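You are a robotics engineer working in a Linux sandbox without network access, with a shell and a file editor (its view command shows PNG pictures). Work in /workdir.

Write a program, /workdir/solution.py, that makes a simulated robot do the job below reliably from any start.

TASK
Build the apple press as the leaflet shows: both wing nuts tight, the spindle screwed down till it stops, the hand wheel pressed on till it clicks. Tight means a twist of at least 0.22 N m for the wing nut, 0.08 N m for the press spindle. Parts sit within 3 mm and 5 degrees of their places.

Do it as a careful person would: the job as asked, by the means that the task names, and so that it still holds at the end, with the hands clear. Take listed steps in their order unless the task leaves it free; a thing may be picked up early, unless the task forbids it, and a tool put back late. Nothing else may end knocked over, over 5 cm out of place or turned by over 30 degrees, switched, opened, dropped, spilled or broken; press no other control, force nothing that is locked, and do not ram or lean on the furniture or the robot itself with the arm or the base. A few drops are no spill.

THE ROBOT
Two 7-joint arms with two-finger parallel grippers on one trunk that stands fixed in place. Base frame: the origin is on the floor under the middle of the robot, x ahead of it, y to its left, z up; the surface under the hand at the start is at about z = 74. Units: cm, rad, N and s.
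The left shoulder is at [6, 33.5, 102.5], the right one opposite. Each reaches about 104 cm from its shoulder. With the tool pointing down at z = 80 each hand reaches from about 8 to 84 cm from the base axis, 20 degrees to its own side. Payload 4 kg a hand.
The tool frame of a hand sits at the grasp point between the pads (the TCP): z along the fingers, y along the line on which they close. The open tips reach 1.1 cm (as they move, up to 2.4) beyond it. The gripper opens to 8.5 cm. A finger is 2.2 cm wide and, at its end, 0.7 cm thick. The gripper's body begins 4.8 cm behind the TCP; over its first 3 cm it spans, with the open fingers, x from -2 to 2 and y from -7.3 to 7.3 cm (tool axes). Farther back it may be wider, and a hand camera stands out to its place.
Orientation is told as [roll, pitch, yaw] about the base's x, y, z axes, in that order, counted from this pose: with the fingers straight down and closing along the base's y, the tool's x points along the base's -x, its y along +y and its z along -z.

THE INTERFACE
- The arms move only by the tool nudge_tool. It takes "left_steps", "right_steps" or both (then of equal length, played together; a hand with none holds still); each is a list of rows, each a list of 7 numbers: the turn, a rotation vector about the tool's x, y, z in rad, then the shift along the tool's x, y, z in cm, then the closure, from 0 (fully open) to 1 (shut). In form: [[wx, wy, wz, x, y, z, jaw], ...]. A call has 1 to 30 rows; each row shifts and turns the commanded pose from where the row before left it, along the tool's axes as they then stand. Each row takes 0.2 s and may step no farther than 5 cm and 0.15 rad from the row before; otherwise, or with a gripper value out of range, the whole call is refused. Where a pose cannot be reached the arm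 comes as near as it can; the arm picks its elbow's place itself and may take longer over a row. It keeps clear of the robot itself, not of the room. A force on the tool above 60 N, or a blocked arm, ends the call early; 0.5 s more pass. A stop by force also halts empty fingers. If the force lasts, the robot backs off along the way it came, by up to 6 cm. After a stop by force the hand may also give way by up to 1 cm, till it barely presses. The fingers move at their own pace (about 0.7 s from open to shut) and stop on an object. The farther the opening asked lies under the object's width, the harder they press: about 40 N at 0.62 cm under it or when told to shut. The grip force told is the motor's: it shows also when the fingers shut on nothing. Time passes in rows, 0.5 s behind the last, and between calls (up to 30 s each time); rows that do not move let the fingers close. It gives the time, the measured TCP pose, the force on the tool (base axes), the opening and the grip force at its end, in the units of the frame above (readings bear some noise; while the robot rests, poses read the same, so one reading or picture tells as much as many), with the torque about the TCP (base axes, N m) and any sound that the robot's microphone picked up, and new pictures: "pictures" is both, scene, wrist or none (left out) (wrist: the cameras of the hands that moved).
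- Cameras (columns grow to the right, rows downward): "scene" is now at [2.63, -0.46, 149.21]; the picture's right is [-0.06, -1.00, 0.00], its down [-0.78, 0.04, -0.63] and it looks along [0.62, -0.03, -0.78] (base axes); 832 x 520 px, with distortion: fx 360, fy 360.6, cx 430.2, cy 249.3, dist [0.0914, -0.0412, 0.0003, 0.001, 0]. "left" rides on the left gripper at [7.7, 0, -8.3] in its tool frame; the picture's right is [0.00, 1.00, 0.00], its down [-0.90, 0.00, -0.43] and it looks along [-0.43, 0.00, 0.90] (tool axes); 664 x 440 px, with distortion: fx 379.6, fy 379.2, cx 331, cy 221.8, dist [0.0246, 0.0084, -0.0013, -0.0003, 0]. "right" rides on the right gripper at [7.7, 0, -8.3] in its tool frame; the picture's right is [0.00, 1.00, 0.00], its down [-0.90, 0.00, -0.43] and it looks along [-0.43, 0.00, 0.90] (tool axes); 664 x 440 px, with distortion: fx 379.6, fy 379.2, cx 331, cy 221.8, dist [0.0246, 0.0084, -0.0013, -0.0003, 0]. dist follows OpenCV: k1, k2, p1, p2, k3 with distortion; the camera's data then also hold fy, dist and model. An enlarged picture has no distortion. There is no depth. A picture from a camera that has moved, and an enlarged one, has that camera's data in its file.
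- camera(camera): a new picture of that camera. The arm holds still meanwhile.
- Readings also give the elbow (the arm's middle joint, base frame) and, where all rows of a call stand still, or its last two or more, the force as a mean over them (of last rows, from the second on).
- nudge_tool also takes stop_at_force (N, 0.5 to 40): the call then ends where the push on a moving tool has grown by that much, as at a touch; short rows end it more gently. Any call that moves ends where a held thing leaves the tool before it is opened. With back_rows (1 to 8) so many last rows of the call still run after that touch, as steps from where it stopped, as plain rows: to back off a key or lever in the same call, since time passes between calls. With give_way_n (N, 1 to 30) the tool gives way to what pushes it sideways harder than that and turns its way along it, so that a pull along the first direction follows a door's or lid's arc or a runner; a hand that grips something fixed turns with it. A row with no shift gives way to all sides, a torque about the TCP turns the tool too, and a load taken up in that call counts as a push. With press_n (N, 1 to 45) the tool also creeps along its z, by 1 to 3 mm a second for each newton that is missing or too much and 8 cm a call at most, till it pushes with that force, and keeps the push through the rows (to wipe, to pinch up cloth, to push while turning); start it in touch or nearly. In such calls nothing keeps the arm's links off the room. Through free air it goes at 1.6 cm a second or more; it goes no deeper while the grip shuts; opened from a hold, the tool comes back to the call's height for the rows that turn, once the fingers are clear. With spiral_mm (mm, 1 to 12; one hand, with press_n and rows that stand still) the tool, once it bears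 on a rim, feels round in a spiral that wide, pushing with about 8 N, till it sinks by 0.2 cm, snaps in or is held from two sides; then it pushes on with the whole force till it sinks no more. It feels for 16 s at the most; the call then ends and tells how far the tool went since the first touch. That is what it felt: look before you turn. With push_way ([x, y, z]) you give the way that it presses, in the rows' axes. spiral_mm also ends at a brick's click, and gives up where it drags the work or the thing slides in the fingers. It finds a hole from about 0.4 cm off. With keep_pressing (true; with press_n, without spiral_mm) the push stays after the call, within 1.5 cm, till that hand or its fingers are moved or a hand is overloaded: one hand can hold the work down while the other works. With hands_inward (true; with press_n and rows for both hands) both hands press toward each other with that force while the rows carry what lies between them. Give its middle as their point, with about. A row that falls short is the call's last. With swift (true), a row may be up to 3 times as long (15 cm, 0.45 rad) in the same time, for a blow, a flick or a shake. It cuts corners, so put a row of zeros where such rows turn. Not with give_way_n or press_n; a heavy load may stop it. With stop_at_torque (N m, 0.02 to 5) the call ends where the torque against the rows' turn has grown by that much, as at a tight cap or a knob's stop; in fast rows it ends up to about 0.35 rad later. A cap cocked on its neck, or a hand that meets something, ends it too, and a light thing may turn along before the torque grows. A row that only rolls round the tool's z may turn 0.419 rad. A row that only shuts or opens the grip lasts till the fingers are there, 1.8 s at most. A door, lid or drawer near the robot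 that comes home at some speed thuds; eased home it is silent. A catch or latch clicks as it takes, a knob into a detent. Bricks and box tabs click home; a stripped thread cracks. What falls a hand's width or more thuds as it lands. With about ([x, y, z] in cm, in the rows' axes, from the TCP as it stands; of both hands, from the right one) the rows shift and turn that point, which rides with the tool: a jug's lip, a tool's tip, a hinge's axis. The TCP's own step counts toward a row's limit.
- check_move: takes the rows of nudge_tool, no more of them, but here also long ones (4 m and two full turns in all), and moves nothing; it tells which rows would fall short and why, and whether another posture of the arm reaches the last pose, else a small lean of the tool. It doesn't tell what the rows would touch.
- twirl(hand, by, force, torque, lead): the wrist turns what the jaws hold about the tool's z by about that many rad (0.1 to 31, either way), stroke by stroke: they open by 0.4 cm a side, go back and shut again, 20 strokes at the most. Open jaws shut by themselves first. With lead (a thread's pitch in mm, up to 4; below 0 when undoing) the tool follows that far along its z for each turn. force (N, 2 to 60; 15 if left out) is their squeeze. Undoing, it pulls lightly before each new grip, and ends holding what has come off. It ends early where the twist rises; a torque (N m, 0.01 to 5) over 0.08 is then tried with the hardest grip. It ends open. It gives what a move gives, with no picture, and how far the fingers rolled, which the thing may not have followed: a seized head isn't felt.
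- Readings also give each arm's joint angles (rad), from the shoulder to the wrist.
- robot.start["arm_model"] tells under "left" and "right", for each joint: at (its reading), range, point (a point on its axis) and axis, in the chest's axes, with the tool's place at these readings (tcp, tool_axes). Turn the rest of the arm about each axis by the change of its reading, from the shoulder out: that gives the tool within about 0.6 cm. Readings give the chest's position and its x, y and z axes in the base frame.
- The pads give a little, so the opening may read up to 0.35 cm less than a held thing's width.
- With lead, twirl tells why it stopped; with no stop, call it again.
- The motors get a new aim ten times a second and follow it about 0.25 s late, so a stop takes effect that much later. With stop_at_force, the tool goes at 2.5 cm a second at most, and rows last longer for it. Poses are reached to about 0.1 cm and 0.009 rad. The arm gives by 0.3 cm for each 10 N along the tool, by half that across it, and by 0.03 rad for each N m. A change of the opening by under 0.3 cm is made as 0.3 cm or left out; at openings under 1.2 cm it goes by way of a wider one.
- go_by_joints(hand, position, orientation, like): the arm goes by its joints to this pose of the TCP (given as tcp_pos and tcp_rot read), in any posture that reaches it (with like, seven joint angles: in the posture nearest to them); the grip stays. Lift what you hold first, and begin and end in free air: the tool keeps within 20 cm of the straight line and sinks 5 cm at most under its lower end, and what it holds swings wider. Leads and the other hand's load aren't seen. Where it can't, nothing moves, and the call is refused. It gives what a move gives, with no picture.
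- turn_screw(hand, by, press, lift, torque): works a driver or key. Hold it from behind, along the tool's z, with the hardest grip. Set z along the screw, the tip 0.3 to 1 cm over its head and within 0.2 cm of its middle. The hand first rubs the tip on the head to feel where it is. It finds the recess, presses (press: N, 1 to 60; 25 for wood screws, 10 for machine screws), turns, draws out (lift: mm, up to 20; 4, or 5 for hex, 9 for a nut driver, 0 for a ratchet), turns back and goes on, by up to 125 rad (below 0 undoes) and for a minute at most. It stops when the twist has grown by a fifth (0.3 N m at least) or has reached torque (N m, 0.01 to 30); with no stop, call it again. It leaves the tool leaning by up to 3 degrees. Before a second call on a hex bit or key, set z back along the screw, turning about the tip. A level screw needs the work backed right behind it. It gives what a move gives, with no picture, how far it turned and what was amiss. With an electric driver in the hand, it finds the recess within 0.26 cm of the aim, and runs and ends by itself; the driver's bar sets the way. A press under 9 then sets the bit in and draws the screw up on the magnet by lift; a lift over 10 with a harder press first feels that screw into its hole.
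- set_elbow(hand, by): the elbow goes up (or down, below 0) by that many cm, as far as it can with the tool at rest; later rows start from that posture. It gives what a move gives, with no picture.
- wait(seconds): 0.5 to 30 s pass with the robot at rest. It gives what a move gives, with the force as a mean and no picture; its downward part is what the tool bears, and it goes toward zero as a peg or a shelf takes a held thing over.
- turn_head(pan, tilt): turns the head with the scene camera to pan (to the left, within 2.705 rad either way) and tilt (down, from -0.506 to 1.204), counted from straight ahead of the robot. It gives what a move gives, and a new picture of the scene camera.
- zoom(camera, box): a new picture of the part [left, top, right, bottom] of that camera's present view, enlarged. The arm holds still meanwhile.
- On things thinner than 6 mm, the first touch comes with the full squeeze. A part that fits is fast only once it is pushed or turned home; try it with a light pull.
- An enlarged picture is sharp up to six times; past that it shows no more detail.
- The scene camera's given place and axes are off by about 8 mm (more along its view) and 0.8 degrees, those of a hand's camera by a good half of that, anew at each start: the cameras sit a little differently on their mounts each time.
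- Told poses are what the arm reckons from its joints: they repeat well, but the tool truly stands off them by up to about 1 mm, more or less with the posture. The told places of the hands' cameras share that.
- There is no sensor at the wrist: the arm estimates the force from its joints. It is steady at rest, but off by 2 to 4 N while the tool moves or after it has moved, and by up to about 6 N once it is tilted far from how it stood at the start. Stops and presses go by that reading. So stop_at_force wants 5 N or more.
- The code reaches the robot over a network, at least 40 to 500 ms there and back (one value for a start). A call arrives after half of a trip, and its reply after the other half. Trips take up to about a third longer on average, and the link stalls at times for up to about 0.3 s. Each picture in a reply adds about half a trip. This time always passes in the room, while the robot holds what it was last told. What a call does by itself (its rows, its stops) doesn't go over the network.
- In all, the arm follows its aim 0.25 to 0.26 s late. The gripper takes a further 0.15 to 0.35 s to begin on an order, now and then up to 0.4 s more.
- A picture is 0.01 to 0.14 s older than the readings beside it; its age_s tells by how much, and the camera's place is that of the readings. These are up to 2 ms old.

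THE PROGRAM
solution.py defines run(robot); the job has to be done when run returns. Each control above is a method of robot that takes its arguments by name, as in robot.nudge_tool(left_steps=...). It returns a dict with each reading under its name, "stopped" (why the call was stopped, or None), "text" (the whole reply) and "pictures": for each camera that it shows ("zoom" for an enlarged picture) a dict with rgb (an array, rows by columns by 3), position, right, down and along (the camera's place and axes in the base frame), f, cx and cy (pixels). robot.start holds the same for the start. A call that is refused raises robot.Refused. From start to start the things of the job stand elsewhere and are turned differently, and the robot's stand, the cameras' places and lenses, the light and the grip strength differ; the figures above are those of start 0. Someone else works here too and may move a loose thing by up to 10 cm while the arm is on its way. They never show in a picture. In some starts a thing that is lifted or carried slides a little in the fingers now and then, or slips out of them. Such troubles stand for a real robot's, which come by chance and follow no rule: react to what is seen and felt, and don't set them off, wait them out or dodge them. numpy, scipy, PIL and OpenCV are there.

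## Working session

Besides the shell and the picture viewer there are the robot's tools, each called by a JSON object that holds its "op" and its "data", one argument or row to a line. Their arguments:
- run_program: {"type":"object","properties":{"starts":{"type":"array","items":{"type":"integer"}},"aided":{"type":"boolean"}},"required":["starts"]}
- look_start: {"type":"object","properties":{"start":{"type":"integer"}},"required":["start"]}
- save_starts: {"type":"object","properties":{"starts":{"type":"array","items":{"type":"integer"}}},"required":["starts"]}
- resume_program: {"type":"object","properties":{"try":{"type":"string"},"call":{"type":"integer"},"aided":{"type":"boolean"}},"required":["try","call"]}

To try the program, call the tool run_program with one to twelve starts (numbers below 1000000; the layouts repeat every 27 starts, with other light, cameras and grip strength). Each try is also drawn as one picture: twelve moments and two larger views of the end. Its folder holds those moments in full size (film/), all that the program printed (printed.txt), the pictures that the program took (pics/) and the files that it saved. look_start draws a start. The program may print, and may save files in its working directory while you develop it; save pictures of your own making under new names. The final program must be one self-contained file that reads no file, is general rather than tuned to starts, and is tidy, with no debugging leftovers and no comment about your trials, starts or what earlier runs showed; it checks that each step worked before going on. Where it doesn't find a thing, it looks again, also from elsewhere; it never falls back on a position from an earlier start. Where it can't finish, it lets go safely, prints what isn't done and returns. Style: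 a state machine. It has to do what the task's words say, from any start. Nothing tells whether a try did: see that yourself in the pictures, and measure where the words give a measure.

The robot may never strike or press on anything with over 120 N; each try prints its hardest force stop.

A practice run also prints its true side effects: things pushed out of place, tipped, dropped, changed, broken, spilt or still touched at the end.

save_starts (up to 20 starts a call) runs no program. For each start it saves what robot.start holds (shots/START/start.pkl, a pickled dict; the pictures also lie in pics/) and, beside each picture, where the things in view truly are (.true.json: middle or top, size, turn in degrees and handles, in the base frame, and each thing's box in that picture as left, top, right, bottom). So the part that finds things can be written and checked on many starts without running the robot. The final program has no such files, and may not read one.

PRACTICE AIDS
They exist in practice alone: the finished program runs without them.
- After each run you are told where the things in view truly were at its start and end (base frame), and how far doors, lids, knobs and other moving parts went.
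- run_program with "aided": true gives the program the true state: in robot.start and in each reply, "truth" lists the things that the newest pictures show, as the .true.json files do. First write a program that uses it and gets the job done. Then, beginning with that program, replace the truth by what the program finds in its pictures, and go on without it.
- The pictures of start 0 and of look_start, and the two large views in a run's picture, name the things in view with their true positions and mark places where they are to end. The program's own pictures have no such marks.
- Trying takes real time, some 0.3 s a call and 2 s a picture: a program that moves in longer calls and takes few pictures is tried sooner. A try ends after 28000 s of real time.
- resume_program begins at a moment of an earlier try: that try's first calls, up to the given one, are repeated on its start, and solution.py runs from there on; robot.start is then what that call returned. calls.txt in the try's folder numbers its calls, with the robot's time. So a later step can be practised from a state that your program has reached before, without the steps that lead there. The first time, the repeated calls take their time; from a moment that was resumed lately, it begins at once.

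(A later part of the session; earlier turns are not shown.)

View /workdir/tmp/a.png

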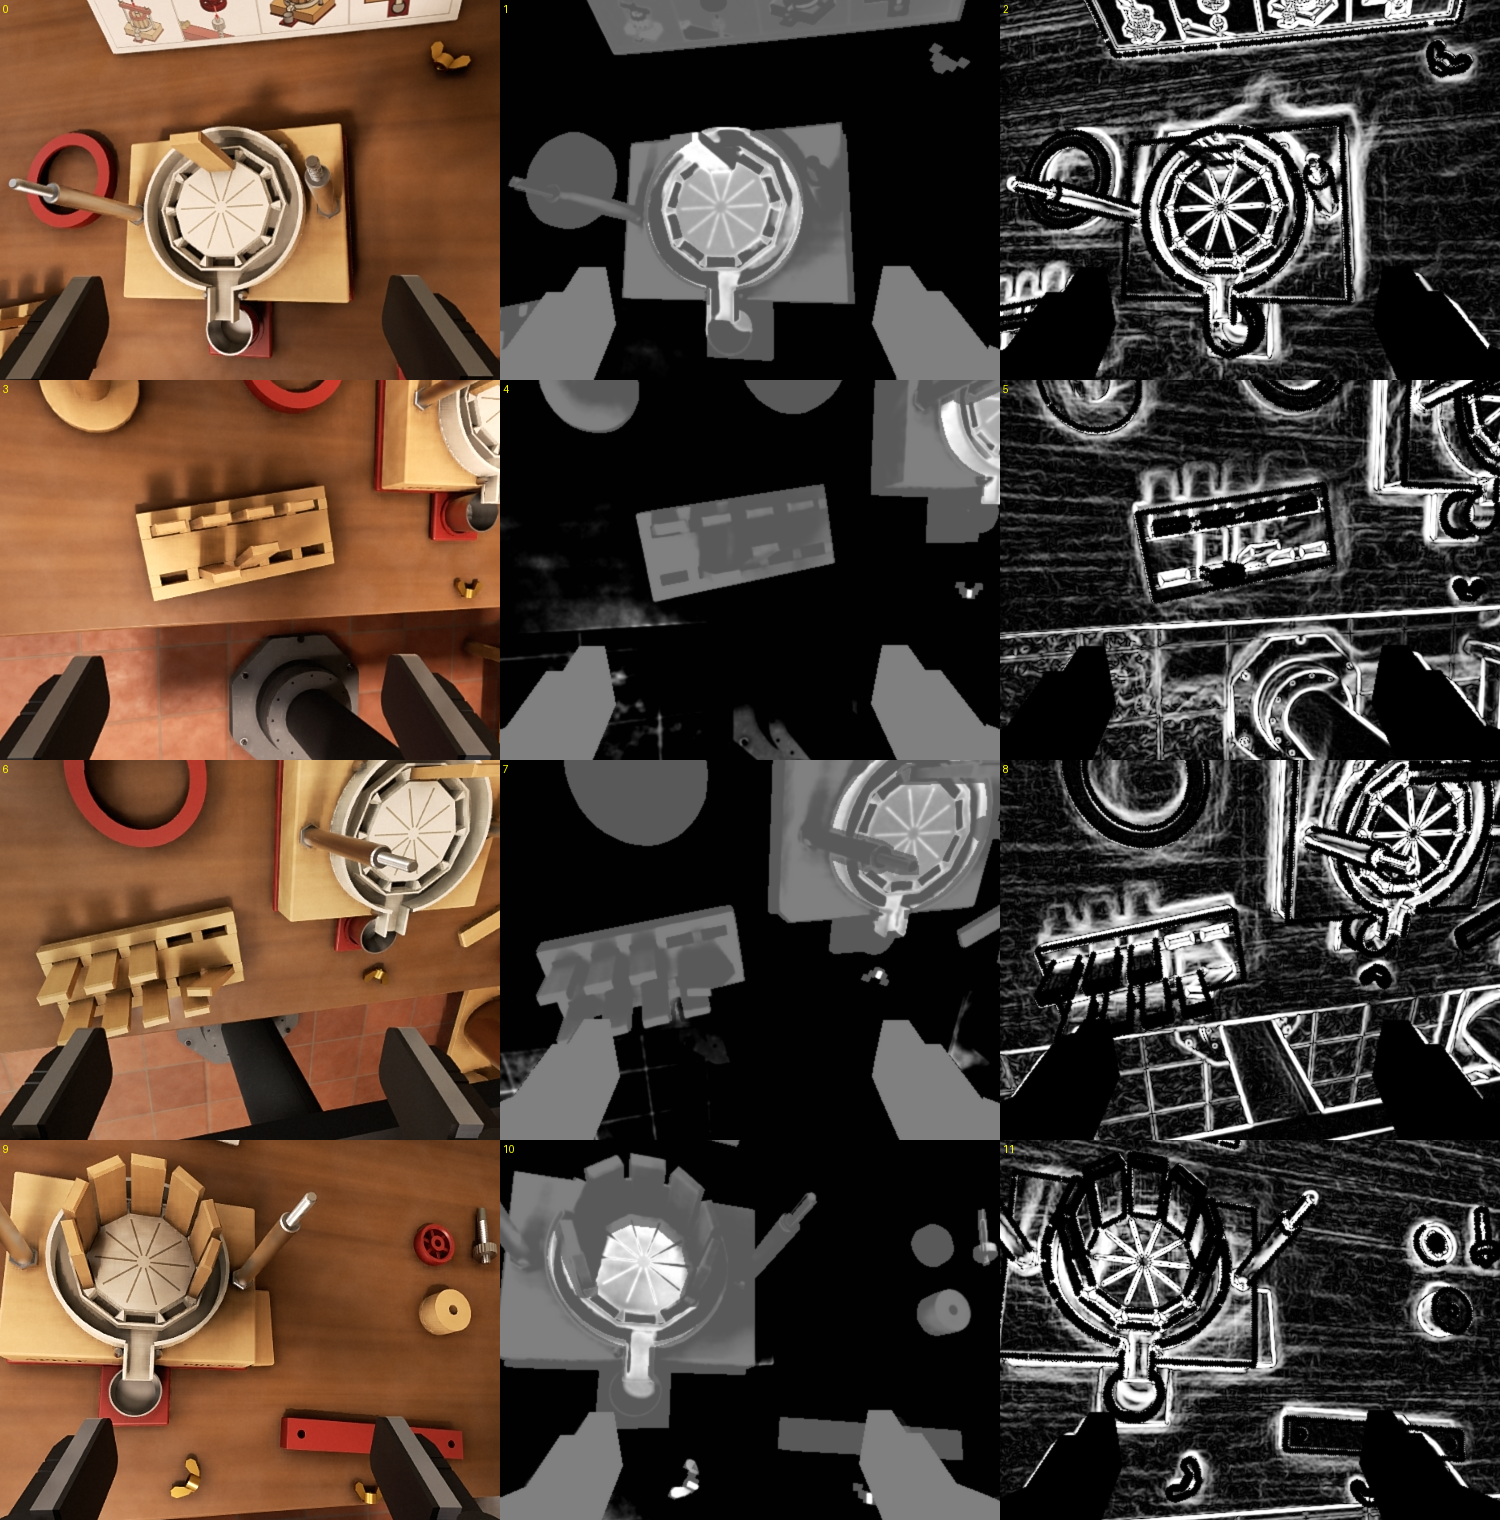

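```bash
cd /workdir && ls && wc -l src/*.py
```

```text
build.py
dev
montage.py
pics
runs
shots
solution.py
src
start0
tmp
   260 src/10_geometry.py
   136 src/20_shapes.py
   351 src/30_vision.py
   162 src/40_arm.py
   128 src/50_hand.py
   149 src/60_parts.py
   150 src/70_plans.py
   252 src/75_bench.py
   473 src/85_job.py
  2061 total
```

```bash
cd /workdir && cat src/10_geometry.py src/20_shapes.py
```

```text
"""Builds the apple press of the leaflet with two arms and their hand cameras.

The parts are known by their shapes. They are found by matching their outlines in pictures,
taken with a grip that suits both the place they lie in and the place they go to, set in under
a force guard, and looked at again. Lengths are in cm, angles in rad, poses are 4 x 4 matrices.
"""
import contextlib
import itertools
from collections import namedtuple
from functools import lru_cache
from math import acos, atan2, ceil, cos, hypot, pi, radians, sin, sqrt

import cv2
import numpy as np
from scipy.spatial.transform import Rotation

TABLE = 74.0
X, Y, Z = np.eye(3)
DOWN = np.diag([-1.0, 1.0, -1.0, 1.0])


class Trouble(Exception):
    """A step did not go as it should; it may leave a doubt about where a thing is."""

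    def __init__(self, message, doubt=None):
        super().__init__(message)
        self.doubt = doubt


# ---------------------------------------------------------------------------------- poses

def frame(rotation=np.eye(3), position=(0.0, 0.0, 0.0)):
    pose = np.eye(4)
    pose[:3, :3], pose[:3, 3] = rotation, position
    return pose


def shift(vector):
    return frame(position=vector)


def turn(vector, about=(0.0, 0.0, 0.0)):
    """The turn by a rotation vector about a point."""
    rotation = cv2.Rodrigues(np.asarray(vector, float))[0]
    return frame(rotation, about - rotation @ about)


def flat(x, y, z, yaw=0.0):
    return shift((x, y, z)) @ turn(Z * yaw)


def inverse(pose):
    return frame(pose[:3, :3].T, -pose[:3, :3].T @ pose[:3, 3])


def apply(pose, points):
    return np.asarray(points, float) @ pose[:3, :3].T + pose[:3, 3]


def unit(vector):
    vector = np.asarray(vector, float)
    return vector / (np.linalg.norm(vector, axis=-1, keepdims=True) + 1e-12)


def heading(angle):
    return np.array([cos(angle), sin(angle), 0.0])


def grown(points, margin):
    return np.vstack([points + margin * way for way in (X, -X, Y, -Y)])


def yaw_of(pose):
    return atan2(pose[1, 0], pose[0, 0])


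def wrap(angle, period=2 * pi):
    return (angle + period / 2) % period - period / 2


def turn_between(a, b):
    """The rotation vector, in base axes, that takes the axes of a to those of b."""
    return Rotation.from_matrix(b[:3, :3] @ a[:3, :3].T).as_rotvec()


def distance(a, b):
    return float(np.linalg.norm(a[:3, 3] - b[:3, 3]))


def angle(a, b):
    return float(np.linalg.norm(turn_between(a, b)))


def displace(pose, twist):
    """The pose shifted by twist[:3] and turned by twist[3:] about its origin, in base axes."""
    return shift(twist[:3]) @ turn(twist[3:], pose[:3, 3]) @ pose


def blend(a, b, share):
    return displace(a, share * np.r_[b[:3, 3] - a[:3, 3], turn_between(a, b)])


def line(a, b, step=3.0, swing=0.12):
    """Evenly spaced poses after a, up to and with b."""
    count = max(1, ceil(distance(a, b) / step), ceil(angle(a, b) / swing))
    return [blend(a, b, k / count) for k in range(1, count + 1)]


# --------------------------------------------------------------------------------- solids

class Solid(namedtuple('Solid', 'pose half bore')):
    """A box of these half sizes or, where bore is a radius, a tube about its z."""

    def moved(self, pose):
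        return Solid(pose @ self.pose, self.half, self.bore)

    def local(self, points):
        return (points - self.pose[:3, 3]) @ self.pose[:3, :3]

    def distances(self, points):
        """Signed distances of points from the surface."""
        local = np.abs(self.local(points))
        if self.bore is None:
            out = local - self.half
        else:
            radius = np.hypot(local[..., 0], local[..., 1])
            across = radius - self.half[0]
            if self.bore:
                across = np.maximum(across, self.bore - radius)
            out = np.stack([across, local[..., 2] - self.half[2]], -1)
        return np.linalg.norm(np.maximum(out, 0), axis=-1) + np.minimum(out.max(-1), 0)

    def hides(self, points, eye, skin=0.04):
        """Which of the points the solid hides from the eye."""
        start = self.local(points)
        way = self.local(eye) - start + 1e-9
        ends = np.stack([(sign * (self.half - skin) - start) / way for sign in (-1, 1)])
        enter, leave = np.maximum(ends.min(0).max(1), 0), np.minimum(ends.max(0).min(1), 1)
        if self.bore is None:
            return enter < leave
        square = (way[:, :2] ** 2).sum(1)
        middle = -(start[:, :2] * way[:, :2]).sum(1) / square
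        miss = (start[:, :2] ** 2).sum(1) - middle ** 2 * square
        outer, inner = (np.sqrt(np.maximum(radius ** 2 - miss, 0) / square)
                        for radius in (self.half[0] - skin, self.bore + skin * (self.bore > 0)))
        enter, leave = np.maximum(enter, middle - outer), np.minimum(leave, middle + outer)
        return (enter < leave) & ((enter < middle - inner) | (leave > middle + inner))

    def surface(self, spacing):
        """Points spread over the surface."""
        def spread(low, high):
            return np.linspace(low, high, ceil((high - low) / spacing) + 1)

        if self.bore is None:
            grid = np.stack(np.meshgrid(*[spread(-h, h) for h in self.half]), -1).reshape(-1, 3)
            return apply(self.pose, grid[(np.abs(grid) > self.half - 1e-6).any(1)])
        points = []
        for radius in spread(self.bore, self.half[0]):
            on_wall = radius == self.half[0] or 0 < radius == self.bore
            count = max(1, ceil(2 * pi * radius / spacing))
            for z in spread(-self.half[2], self.half[2]) if on_wall else (-self.half[2], self.half[2]):
                points += [radius * heading(2 * pi * k / count) + Z * z for k in range(count)]
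        return apply(self.pose, points)


def box(xs, ys, zs):
    ends = np.array([xs, ys, zs], float)
    return Solid(shift(ends.mean(1)), np.abs(ends[:, 1] - ends[:, 0]) / 2, None)


def tube(radius, zs, bore=0.0, at=(0.0, 0.0)):
    return Solid(shift((*at, (zs[0] + zs[1]) / 2)), np.array([radius, radius, (zs[1] - zs[0]) / 2]), bore)


def bar(a, b, width, thickness):
    """A box round the stretch from a to b in the y-z plane, this wide along x."""
    a, b = np.array([0.0, *a]), np.array([0.0, *b])
    along = unit(b - a)
    half = np.array([width, thickness, np.linalg.norm(b - a) + 0.7 * thickness]) / 2
    return Solid(frame(np.c_[X, np.cross(along, X), along], (a + b) / 2), half, None)


def both_sides(solids):
    """The solids with their twins half a turn round z."""
    return list(solids) + [solid.moved(turn(Z * pi)) for solid in solids]


def hidden(solids, points, eye):
    mask = np.zeros(len(points), bool)
    for solid in solids:
        mask |= solid.hides(points, eye)
    return mask


class Obstacles:
    """Solids to keep clear of, and the table under them."""

    def __init__(self, solids, floor=TABLE):
        self.solids, self.floor = list(solids), floor
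        self.centres = np.reshape([solid.pose[:3, 3] for solid in self.solids], (-1, 3))
        self.reaches = np.reshape([np.abs(solid.pose[:3, :3]) @ solid.half for solid in self.solids], (-1, 3))

    def room(self, points, radii, enough=2.0):
        """The least room that balls are left, counted up to enough; below 0 they run into something."""
        radii = np.broadcast_to(radii, len(points))
        low, high = (points - radii[:, None]).min(0), (points + radii[:, None]).max(0)
        least = min(enough, low[2] - self.floor)
        bounds = (np.maximum(low - self.centres, self.centres - high) - self.reaches).max(1)
        for k in np.argsort(bounds):
            if bounds[k] >= least or least < 0:
                break
            least = min(least, (self.solids[k].distances(points) - radii).min())
        return float(least)


# ------------------------------------------------------------------------------- outlines

def stroke(a, b, spacing=0.25):
    """An edge as rows of a point and the way the edge runs there."""
    a, b = np.array(a, float), np.array(b, float)
    count = max(2, round(np.linalg.norm(b - a) / spacing))
    shares = (np.arange(count)[:, None] + 0.5) / count
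    return np.c_[a + (b - a) * shares, np.tile(unit(b - a), (count, 1))]


def chain(corners, spacing=0.25):
    return np.vstack([stroke(a, b, spacing) for a, b in zip(corners, corners[1:])])


def oblong(xs, ys, z, spacing=0.25):
    return chain([(xs[i], ys[j], z) for i, j in ((0, 0), (1, 0), (1, 1), (0, 1), (0, 0))], spacing)


def ring(radius, z, at=(0.0, 0.0), spacing=0.25, gap=0.0):
    """A level circle, left open by the angle gap to either side of +x."""
    count = max(20, round(2 * pi * radius / spacing))
    angles = gap + (2 * pi - 2 * gap) * (np.arange(count) + 0.5) / count
    c, s = np.cos(angles), np.sin(angles)
    return np.c_[at[0] + radius * c, at[1] + radius * s, np.full(count, z), -s, c, 0 * c]


def moved(edges, pose):
    return np.c_[apply(pose, edges[:, :3]), edges[:, 3:] @ pose[:3, :3].T]


def around(edges, count):
    """The edges repeated count times round z."""
    return np.vstack([moved(edges, turn(Z * 2 * pi * k / count)) for k in range(count)])


Barrel = namedtuple('Barrel', 'radius zs at flare', defaults=[(0.0, 0.0), 0.0])


def flanks(barrel, eye):
    """The two lines along which a round wall turns away from the eye."""
    towards = eye[:2] - barrel.at
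    spread = acos(min(1.0, barrel.radius / (hypot(*towards) + 1e-9)))
    ways = [heading(atan2(towards[1], towards[0]) + side * spread) for side in (-1, 1)]
    return np.vstack([stroke((*barrel.at, barrel.zs[0]) + barrel.radius * way,
                             (*barrel.at, barrel.zs[1]) + (barrel.radius + barrel.flare) * way, 0.15) for way in ways])


# ------------------------------------------------------------------------------ the shapes

class Shape:
    """Solids that take up room, and the edges, round walls and coloured spots that show."""

    def __init__(self, solids, edges=(), barrels=(), marks=()):
        self.solids, self.barrels = list(solids), list(barrels)
        self.edges = np.vstack([np.zeros((0, 6)), *edges])
        self.marks = [(tint, weight, np.asarray(points)[:, :3]) for tint, weight, points in marks]
        self.tint = marks[0][0] if marks else None
        self.skin = np.vstack([np.zeros((0, 3))] + [solid.surface(0.8) for solid in solids])
        self.middle = self.skin.mean(0) if solids else np.zeros(3)

    def placed(self, pose):
        return [solid.moved(pose) for solid in self.solids]

    def apart(self, pose, other):
        return float(np.linalg.norm(apply(pose - other, self.middle)))

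    def outline(self, eye):
        return np.vstack([self.edges] + [flanks(barrel, eye) for barrel in self.barrels])


def patch(xs, ys, z, spacing):
    return np.array([(x, y, z) for x in np.arange(xs[0], xs[1] + 0.01, spacing)
                     for y in np.arange(ys[0], ys[1] + 0.01, spacing)])


def mirrored(points):
    return [(side * x, y, z) for side in (-1, 1) for x, y, z in points]


DECK, SHOULDER, LEAD_IN, STUD_TOP = 5.6, 18.35, 21.15, 21.75
POSTS = ((0.0, -10.1), (0.0, 10.1))
PINS = ((-8.35, -1.75), (-8.35, 1.75), (6.0, -6.0), (6.0, 6.0))
SEAT = (-11.68, 0.0, 1.2)
SLOT_RADIUS, SLOT_FLOOR, GRATE = 5.23, 0.4, 2.0
STAVE_LENGTH, STAVE_FOOT = 9.0, 0.6
POCKETS = [flat(x, y, STAVE_FOOT) for x in (-2.5, 2.5) for y in (-8, -4, 0, 4, 8)]
BEAM_THICKNESS, PLATE_TOP = 2.0, 8.7
NECK, COLLAR, PEG = 6.49, 7.91, 9.11
ENTERED, SCREWED, WHEEL_TRAVEL = 17.6, 16.52, 0.4
KNURL, BOSS, HUB = 1.45, 0.75, 1.4
NUT_PITCH, SPINDLE_PITCH = 0.125, 0.175

BASE = Shape(
    [box((-8.8, 8.3), (-11.6, 11.6), (0, DECK - 0.17)), box((-9.2, 8.7), (-12, 12), (0, 0.7)),
     box((-15.1, -8.8), (-3.5, 3.5), (0, SEAT[2])), tube(2.74, (0, 1.65), 2.41, SEAT[:2]),
     *[tube(0.8, (DECK, SHOULDER), at=at) for at in POSTS], *[tube(1.1, (DECK, DECK + 0.5), at=at) for at in POSTS],
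     *[tube(0.4, (SHOULDER, STUD_TOP), at=at) for at in POSTS], *[tube(0.36, (DECK, 6.8), at=at) for at in PINS]],
    [oblong((-8.8, 8.3), (-11.6, 11.6), DECK - 0.2), *[ring(0.8, SHOULDER, at) for at in POSTS],
     ring(2.74, 1.65, SEAT[:2]), ring(2.41, 1.65, SEAT[:2])],
    [*[Barrel(0.8, (6.2, 18.2), at) for at in POSTS], *[Barrel(0.39, (18.6, 21.5), at) for at in POSTS]],
    [('wood', 1.0, patch((-8, 7.5), (-11, 11), DECK, 2.2)), ('red', 0.5, patch((-14.5, -9.5), (-3, 3), 1, 1.5)),
     ('wood', -0.5, oblong((-10, 9.5), (-12.8, 12.8), DECK, 2))])

RACK = Shape(
    [box((-4.5, 4.5), (-10.4, 10.4), (0, 2.2))], [oblong((-4.48, 4.48), (-10.4, 10.4), 2.2)], [],
    [('wood', 1.0, oblong((-4, 4), (-10, 10), 2.2, 1)), ('wood', -1.0, oblong((-5.3, 5.3), (-11.2, 11.2), 2.2, 1))])

STAND = Shape(
    [tube(2.8, (0, 3.0))], [ring(2.8, 3.0), ring(0.67, 3.0)], [],
    [('wood', 1.0, ring(1.8, 3.0)), ('wood', -0.5, ring(0.2, 3.0)), ('wood', -0.5, ring(3.8, 3.0))])

CARD = turn(Y * radians(32))
LEAFLET = Shape(
    [box((0, 0.6), (-21.2, 21.2), (0.3, 31.1)).moved(shift(X * x) @ turn(Z * yaw) @ CARD)
     for x, yaw in ((0, 0), (33, pi))],
    [moved(chain([(0, -21.2, 12), (0, -21.2, 0.2), (0, 21.2, 0.2), (0, 21.2, 12)], 0.5), CARD)], [],
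    [('pale', 1.0, apply(CARD, [(0, y, z) for y in range(-20, 21, 2) for z in (1.2, 2.4, 9.4)])),
     ('pale', -1.0, patch((-1.5, -1.5), (-20, 20), 0, 2)),
     ('pale', -0.3, apply(CARD, [(0, y, z) for y in (-22.5, 22.5) for z in (1.2, 2.4, 4.7)]))])

CUP = Shape(
    [tube(2.38, (2.7, 3.6), 2.2), tube(2.26, (1.4, 2.7), 2.1), tube(2.12, (0, 1.4))],
    [ring(2.4, 3.6), ring(2.25, 3.6), ring(2.09, 0)], [Barrel(2.1, (0.1, 3.5), flare=0.29)],
    [('pale', 0.5, np.vstack([ring(1.6, 2.5), ring(2.3, 3.6)])), ('pale', -0.5, ring(3.2, 3.6)),
     ('wood', -1.0, ring(1.6, 3.6)), ('red', -1.0, ring(2.3, 3.6))])

PAN_SECTOR = np.vstack([*[stroke((r, -w, GRATE), (r, w, GRATE), 0.3) for r, w in ((6.08, 1.8), (4.58, 1.2))],
                        stroke((5.88, -1.1, GRATE), (5.88, 1.1, GRATE), 0.4)])
PAN = Shape(
    [tube(8.0, (0, 2.6), 7.65), tube(8.0, (0, 0.5)), tube(6.2, (0, GRATE)), box((7.9, 10.8), (-1.3, 1.3), (0, 2.0))],
    [ring(8.01, 2.6, spacing=0.35, gap=0.2), ring(7.66, 2.6, spacing=0.35, gap=0.2), around(PAN_SECTOR, 10),
     *[stroke((8.3, y, 2.0), (10.7, y, 2.0), 0.15) for y in (-1.3, 1.3)]], [],
    [('pale', 1.0, np.vstack([ring(3.0, GRATE, spacing=1), ring(7.4, 2.6, spacing=2)])),
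     ('pale', 0.5, patch((8.6, 10.4), (-0.8, 0.8), 1.5, 0.8)), ('pale', -1.0, ring(8.8, 2.6, spacing=1, gap=0.3))])

STAVE = Shape(
    [box((-0.45, 0.45), (-1.3, 1.3), (0.2, 8.8)), box((-0.3, 0.3), (-1.15, 1.15), (0, STAVE_LENGTH))],
    [*[oblong((-0.3, 0.3), (-1.15, 1.15), z, 0.1) for z in (0, STAVE_LENGTH)],
     *[oblong((-0.45, 0.45), (-1.3, 1.3), z, 0.1) for z in (0.2, 8.8)],
     *[stroke((x, y, 0.3), (x, y, 8.7), 0.2) for x in (-0.45, 0.45) for y in (-1.3, 1.3)]], [],
    [('wood', 1.0, [(0.45, y, z + 0.5) for y in (-0.9, 0.9) for z in range(9)])])

HOOP = Shape(
    [tube(6.25, (0, 1.8), 5.9), tube(6.25, (1.4, 1.8), 4.65)], [ring(6.25, 1.8), ring(4.65, 1.8)], [],
    [('red', 1.0, ring(5.45, 1.8, spacing=1)), ('red', -0.5, ring(3.5, 1.8, spacing=1)),
     ('red', -0.5, ring(7.2, 1.8, spacing=1))])

PLATE = Shape(
    [tube(4.44, (0, 1.07)), tube(1.39, (1.07, 8.5)), tube(1.04, (8.5, PLATE_TOP))],
    [ring(4.44, 1.05), ring(1.36, 8.52), ring(1.04, PLATE_TOP, spacing=0.12)], [Barrel(1.39, (2.4, 8.2))],
    [('wood', 1.0, ring(3.4, 1.2, spacing=1)), ('wood', -1.0, ring(5.3, 1.2, spacing=1))])

BEAM = Shape(
    [box((-1.7, 1.7), (-11.8, 11.8), (0, BEAM_THICKNESS))],
    [oblong((-1.7, 1.7), (-11.8, 11.8), BEAM_THICKNESS), ring(0.65, BEAM_THICKNESS),
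     *[ring(0.465, BEAM_THICKNESS, at) for at in POSTS]], [],
    [('red', 1.0, patch((-1.1, 1.1), (-11, 11), BEAM_THICKNESS, 2.2)),
     ('red', -1.0, oblong((-2.8, 2.8), (-12.8, 12.8), BEAM_THICKNESS, 1.5))])

WING = ((0.75, 0.2), (1.2, 0.4), (2.0, 1.3), (2.0, 1.9), (1.6, 2.2), (1.1, 2.0), (0.72, 1.1))
NUT = Shape(
    [tube(BOSS, (0, 1.1), 0.43),
     *both_sides([box((1.1, 1.98), (-0.2, 0.2), (1.3, 2.0)), box((0.7, 1.3), (-0.2, 0.2), (0.5, 1.3))])],
    [around(np.vstack([chain([(x, y, z) for x, z in WING], 0.1) for y in (-0.2, 0.2)]), 2),
     around(np.vstack([stroke((x, -0.16, z), (x, 0.16, z), 0.08) for x, z in WING[3:6]]), 2),
     ring(0.8, 0, spacing=0.15), ring(0.8, 1.1, spacing=0.08), ring(0.43, 1.1, spacing=0.08)], [],
    [('brass', 1.0, mirrored([(0.3, 0, 0.55), (1.15, 0, 1.0), (1.5, 0, 1.5), (1.5, 0, 1.85)])),
     ('brass', -1.0, mirrored([(0.2, 0, 1.9), (1.8, 0, 0.2), (2.6, 0, 1.6), (0.4, 0, -0.6)]))])

SPINDLE = Shape(
    [tube(0.57, (0, NECK)), tube(KNURL - 0.04, (NECK, COLLAR)), tube(0.48, (COLLAR, PEG))],
    [ring(KNURL - 0.04, NECK, spacing=0.15), ring(KNURL - 0.04, COLLAR, spacing=0.15), ring(0.38, PEG), ring(0.56, 0)],
    [Barrel(0.56, (0.2, 2.4)), Barrel(0.6, (2.8, NECK)), Barrel(KNURL, (NECK, COLLAR)),
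     Barrel(0.52, (COLLAR, PEG - 0.3))],
    [('pale', 1.0, [(0, 0, z) for z in np.arange(0.5, PEG, 0.5)] + [(x, 0, 7.1) for x in (-0.9, -0.5, 0.5, 0.9)] * 2),
     ('pale', -1.0, [(x, 0, z) for x in (-1.3, 1.3) for z in (0.5, 2, 3.5, 5, 8.7)] + [(0, 0, -0.7), (0, 0, PEG + 0.7)])])

WHEEL = Shape(
    [tube(2.85, (0, 1.4), 2.15), tube(1.1, (0, 1.4), 0.52)],
    [ring(2.85, 0.9), ring(2.2, 1.3), ring(1.1, 1.4), ring(0.52, 1.4)], [],
    [('red', 1.0, np.vstack([ring(2.5, 1.4), ring(0.85, 1.4)])), ('red', -1.0, ring(3.7, 1.4))])
```

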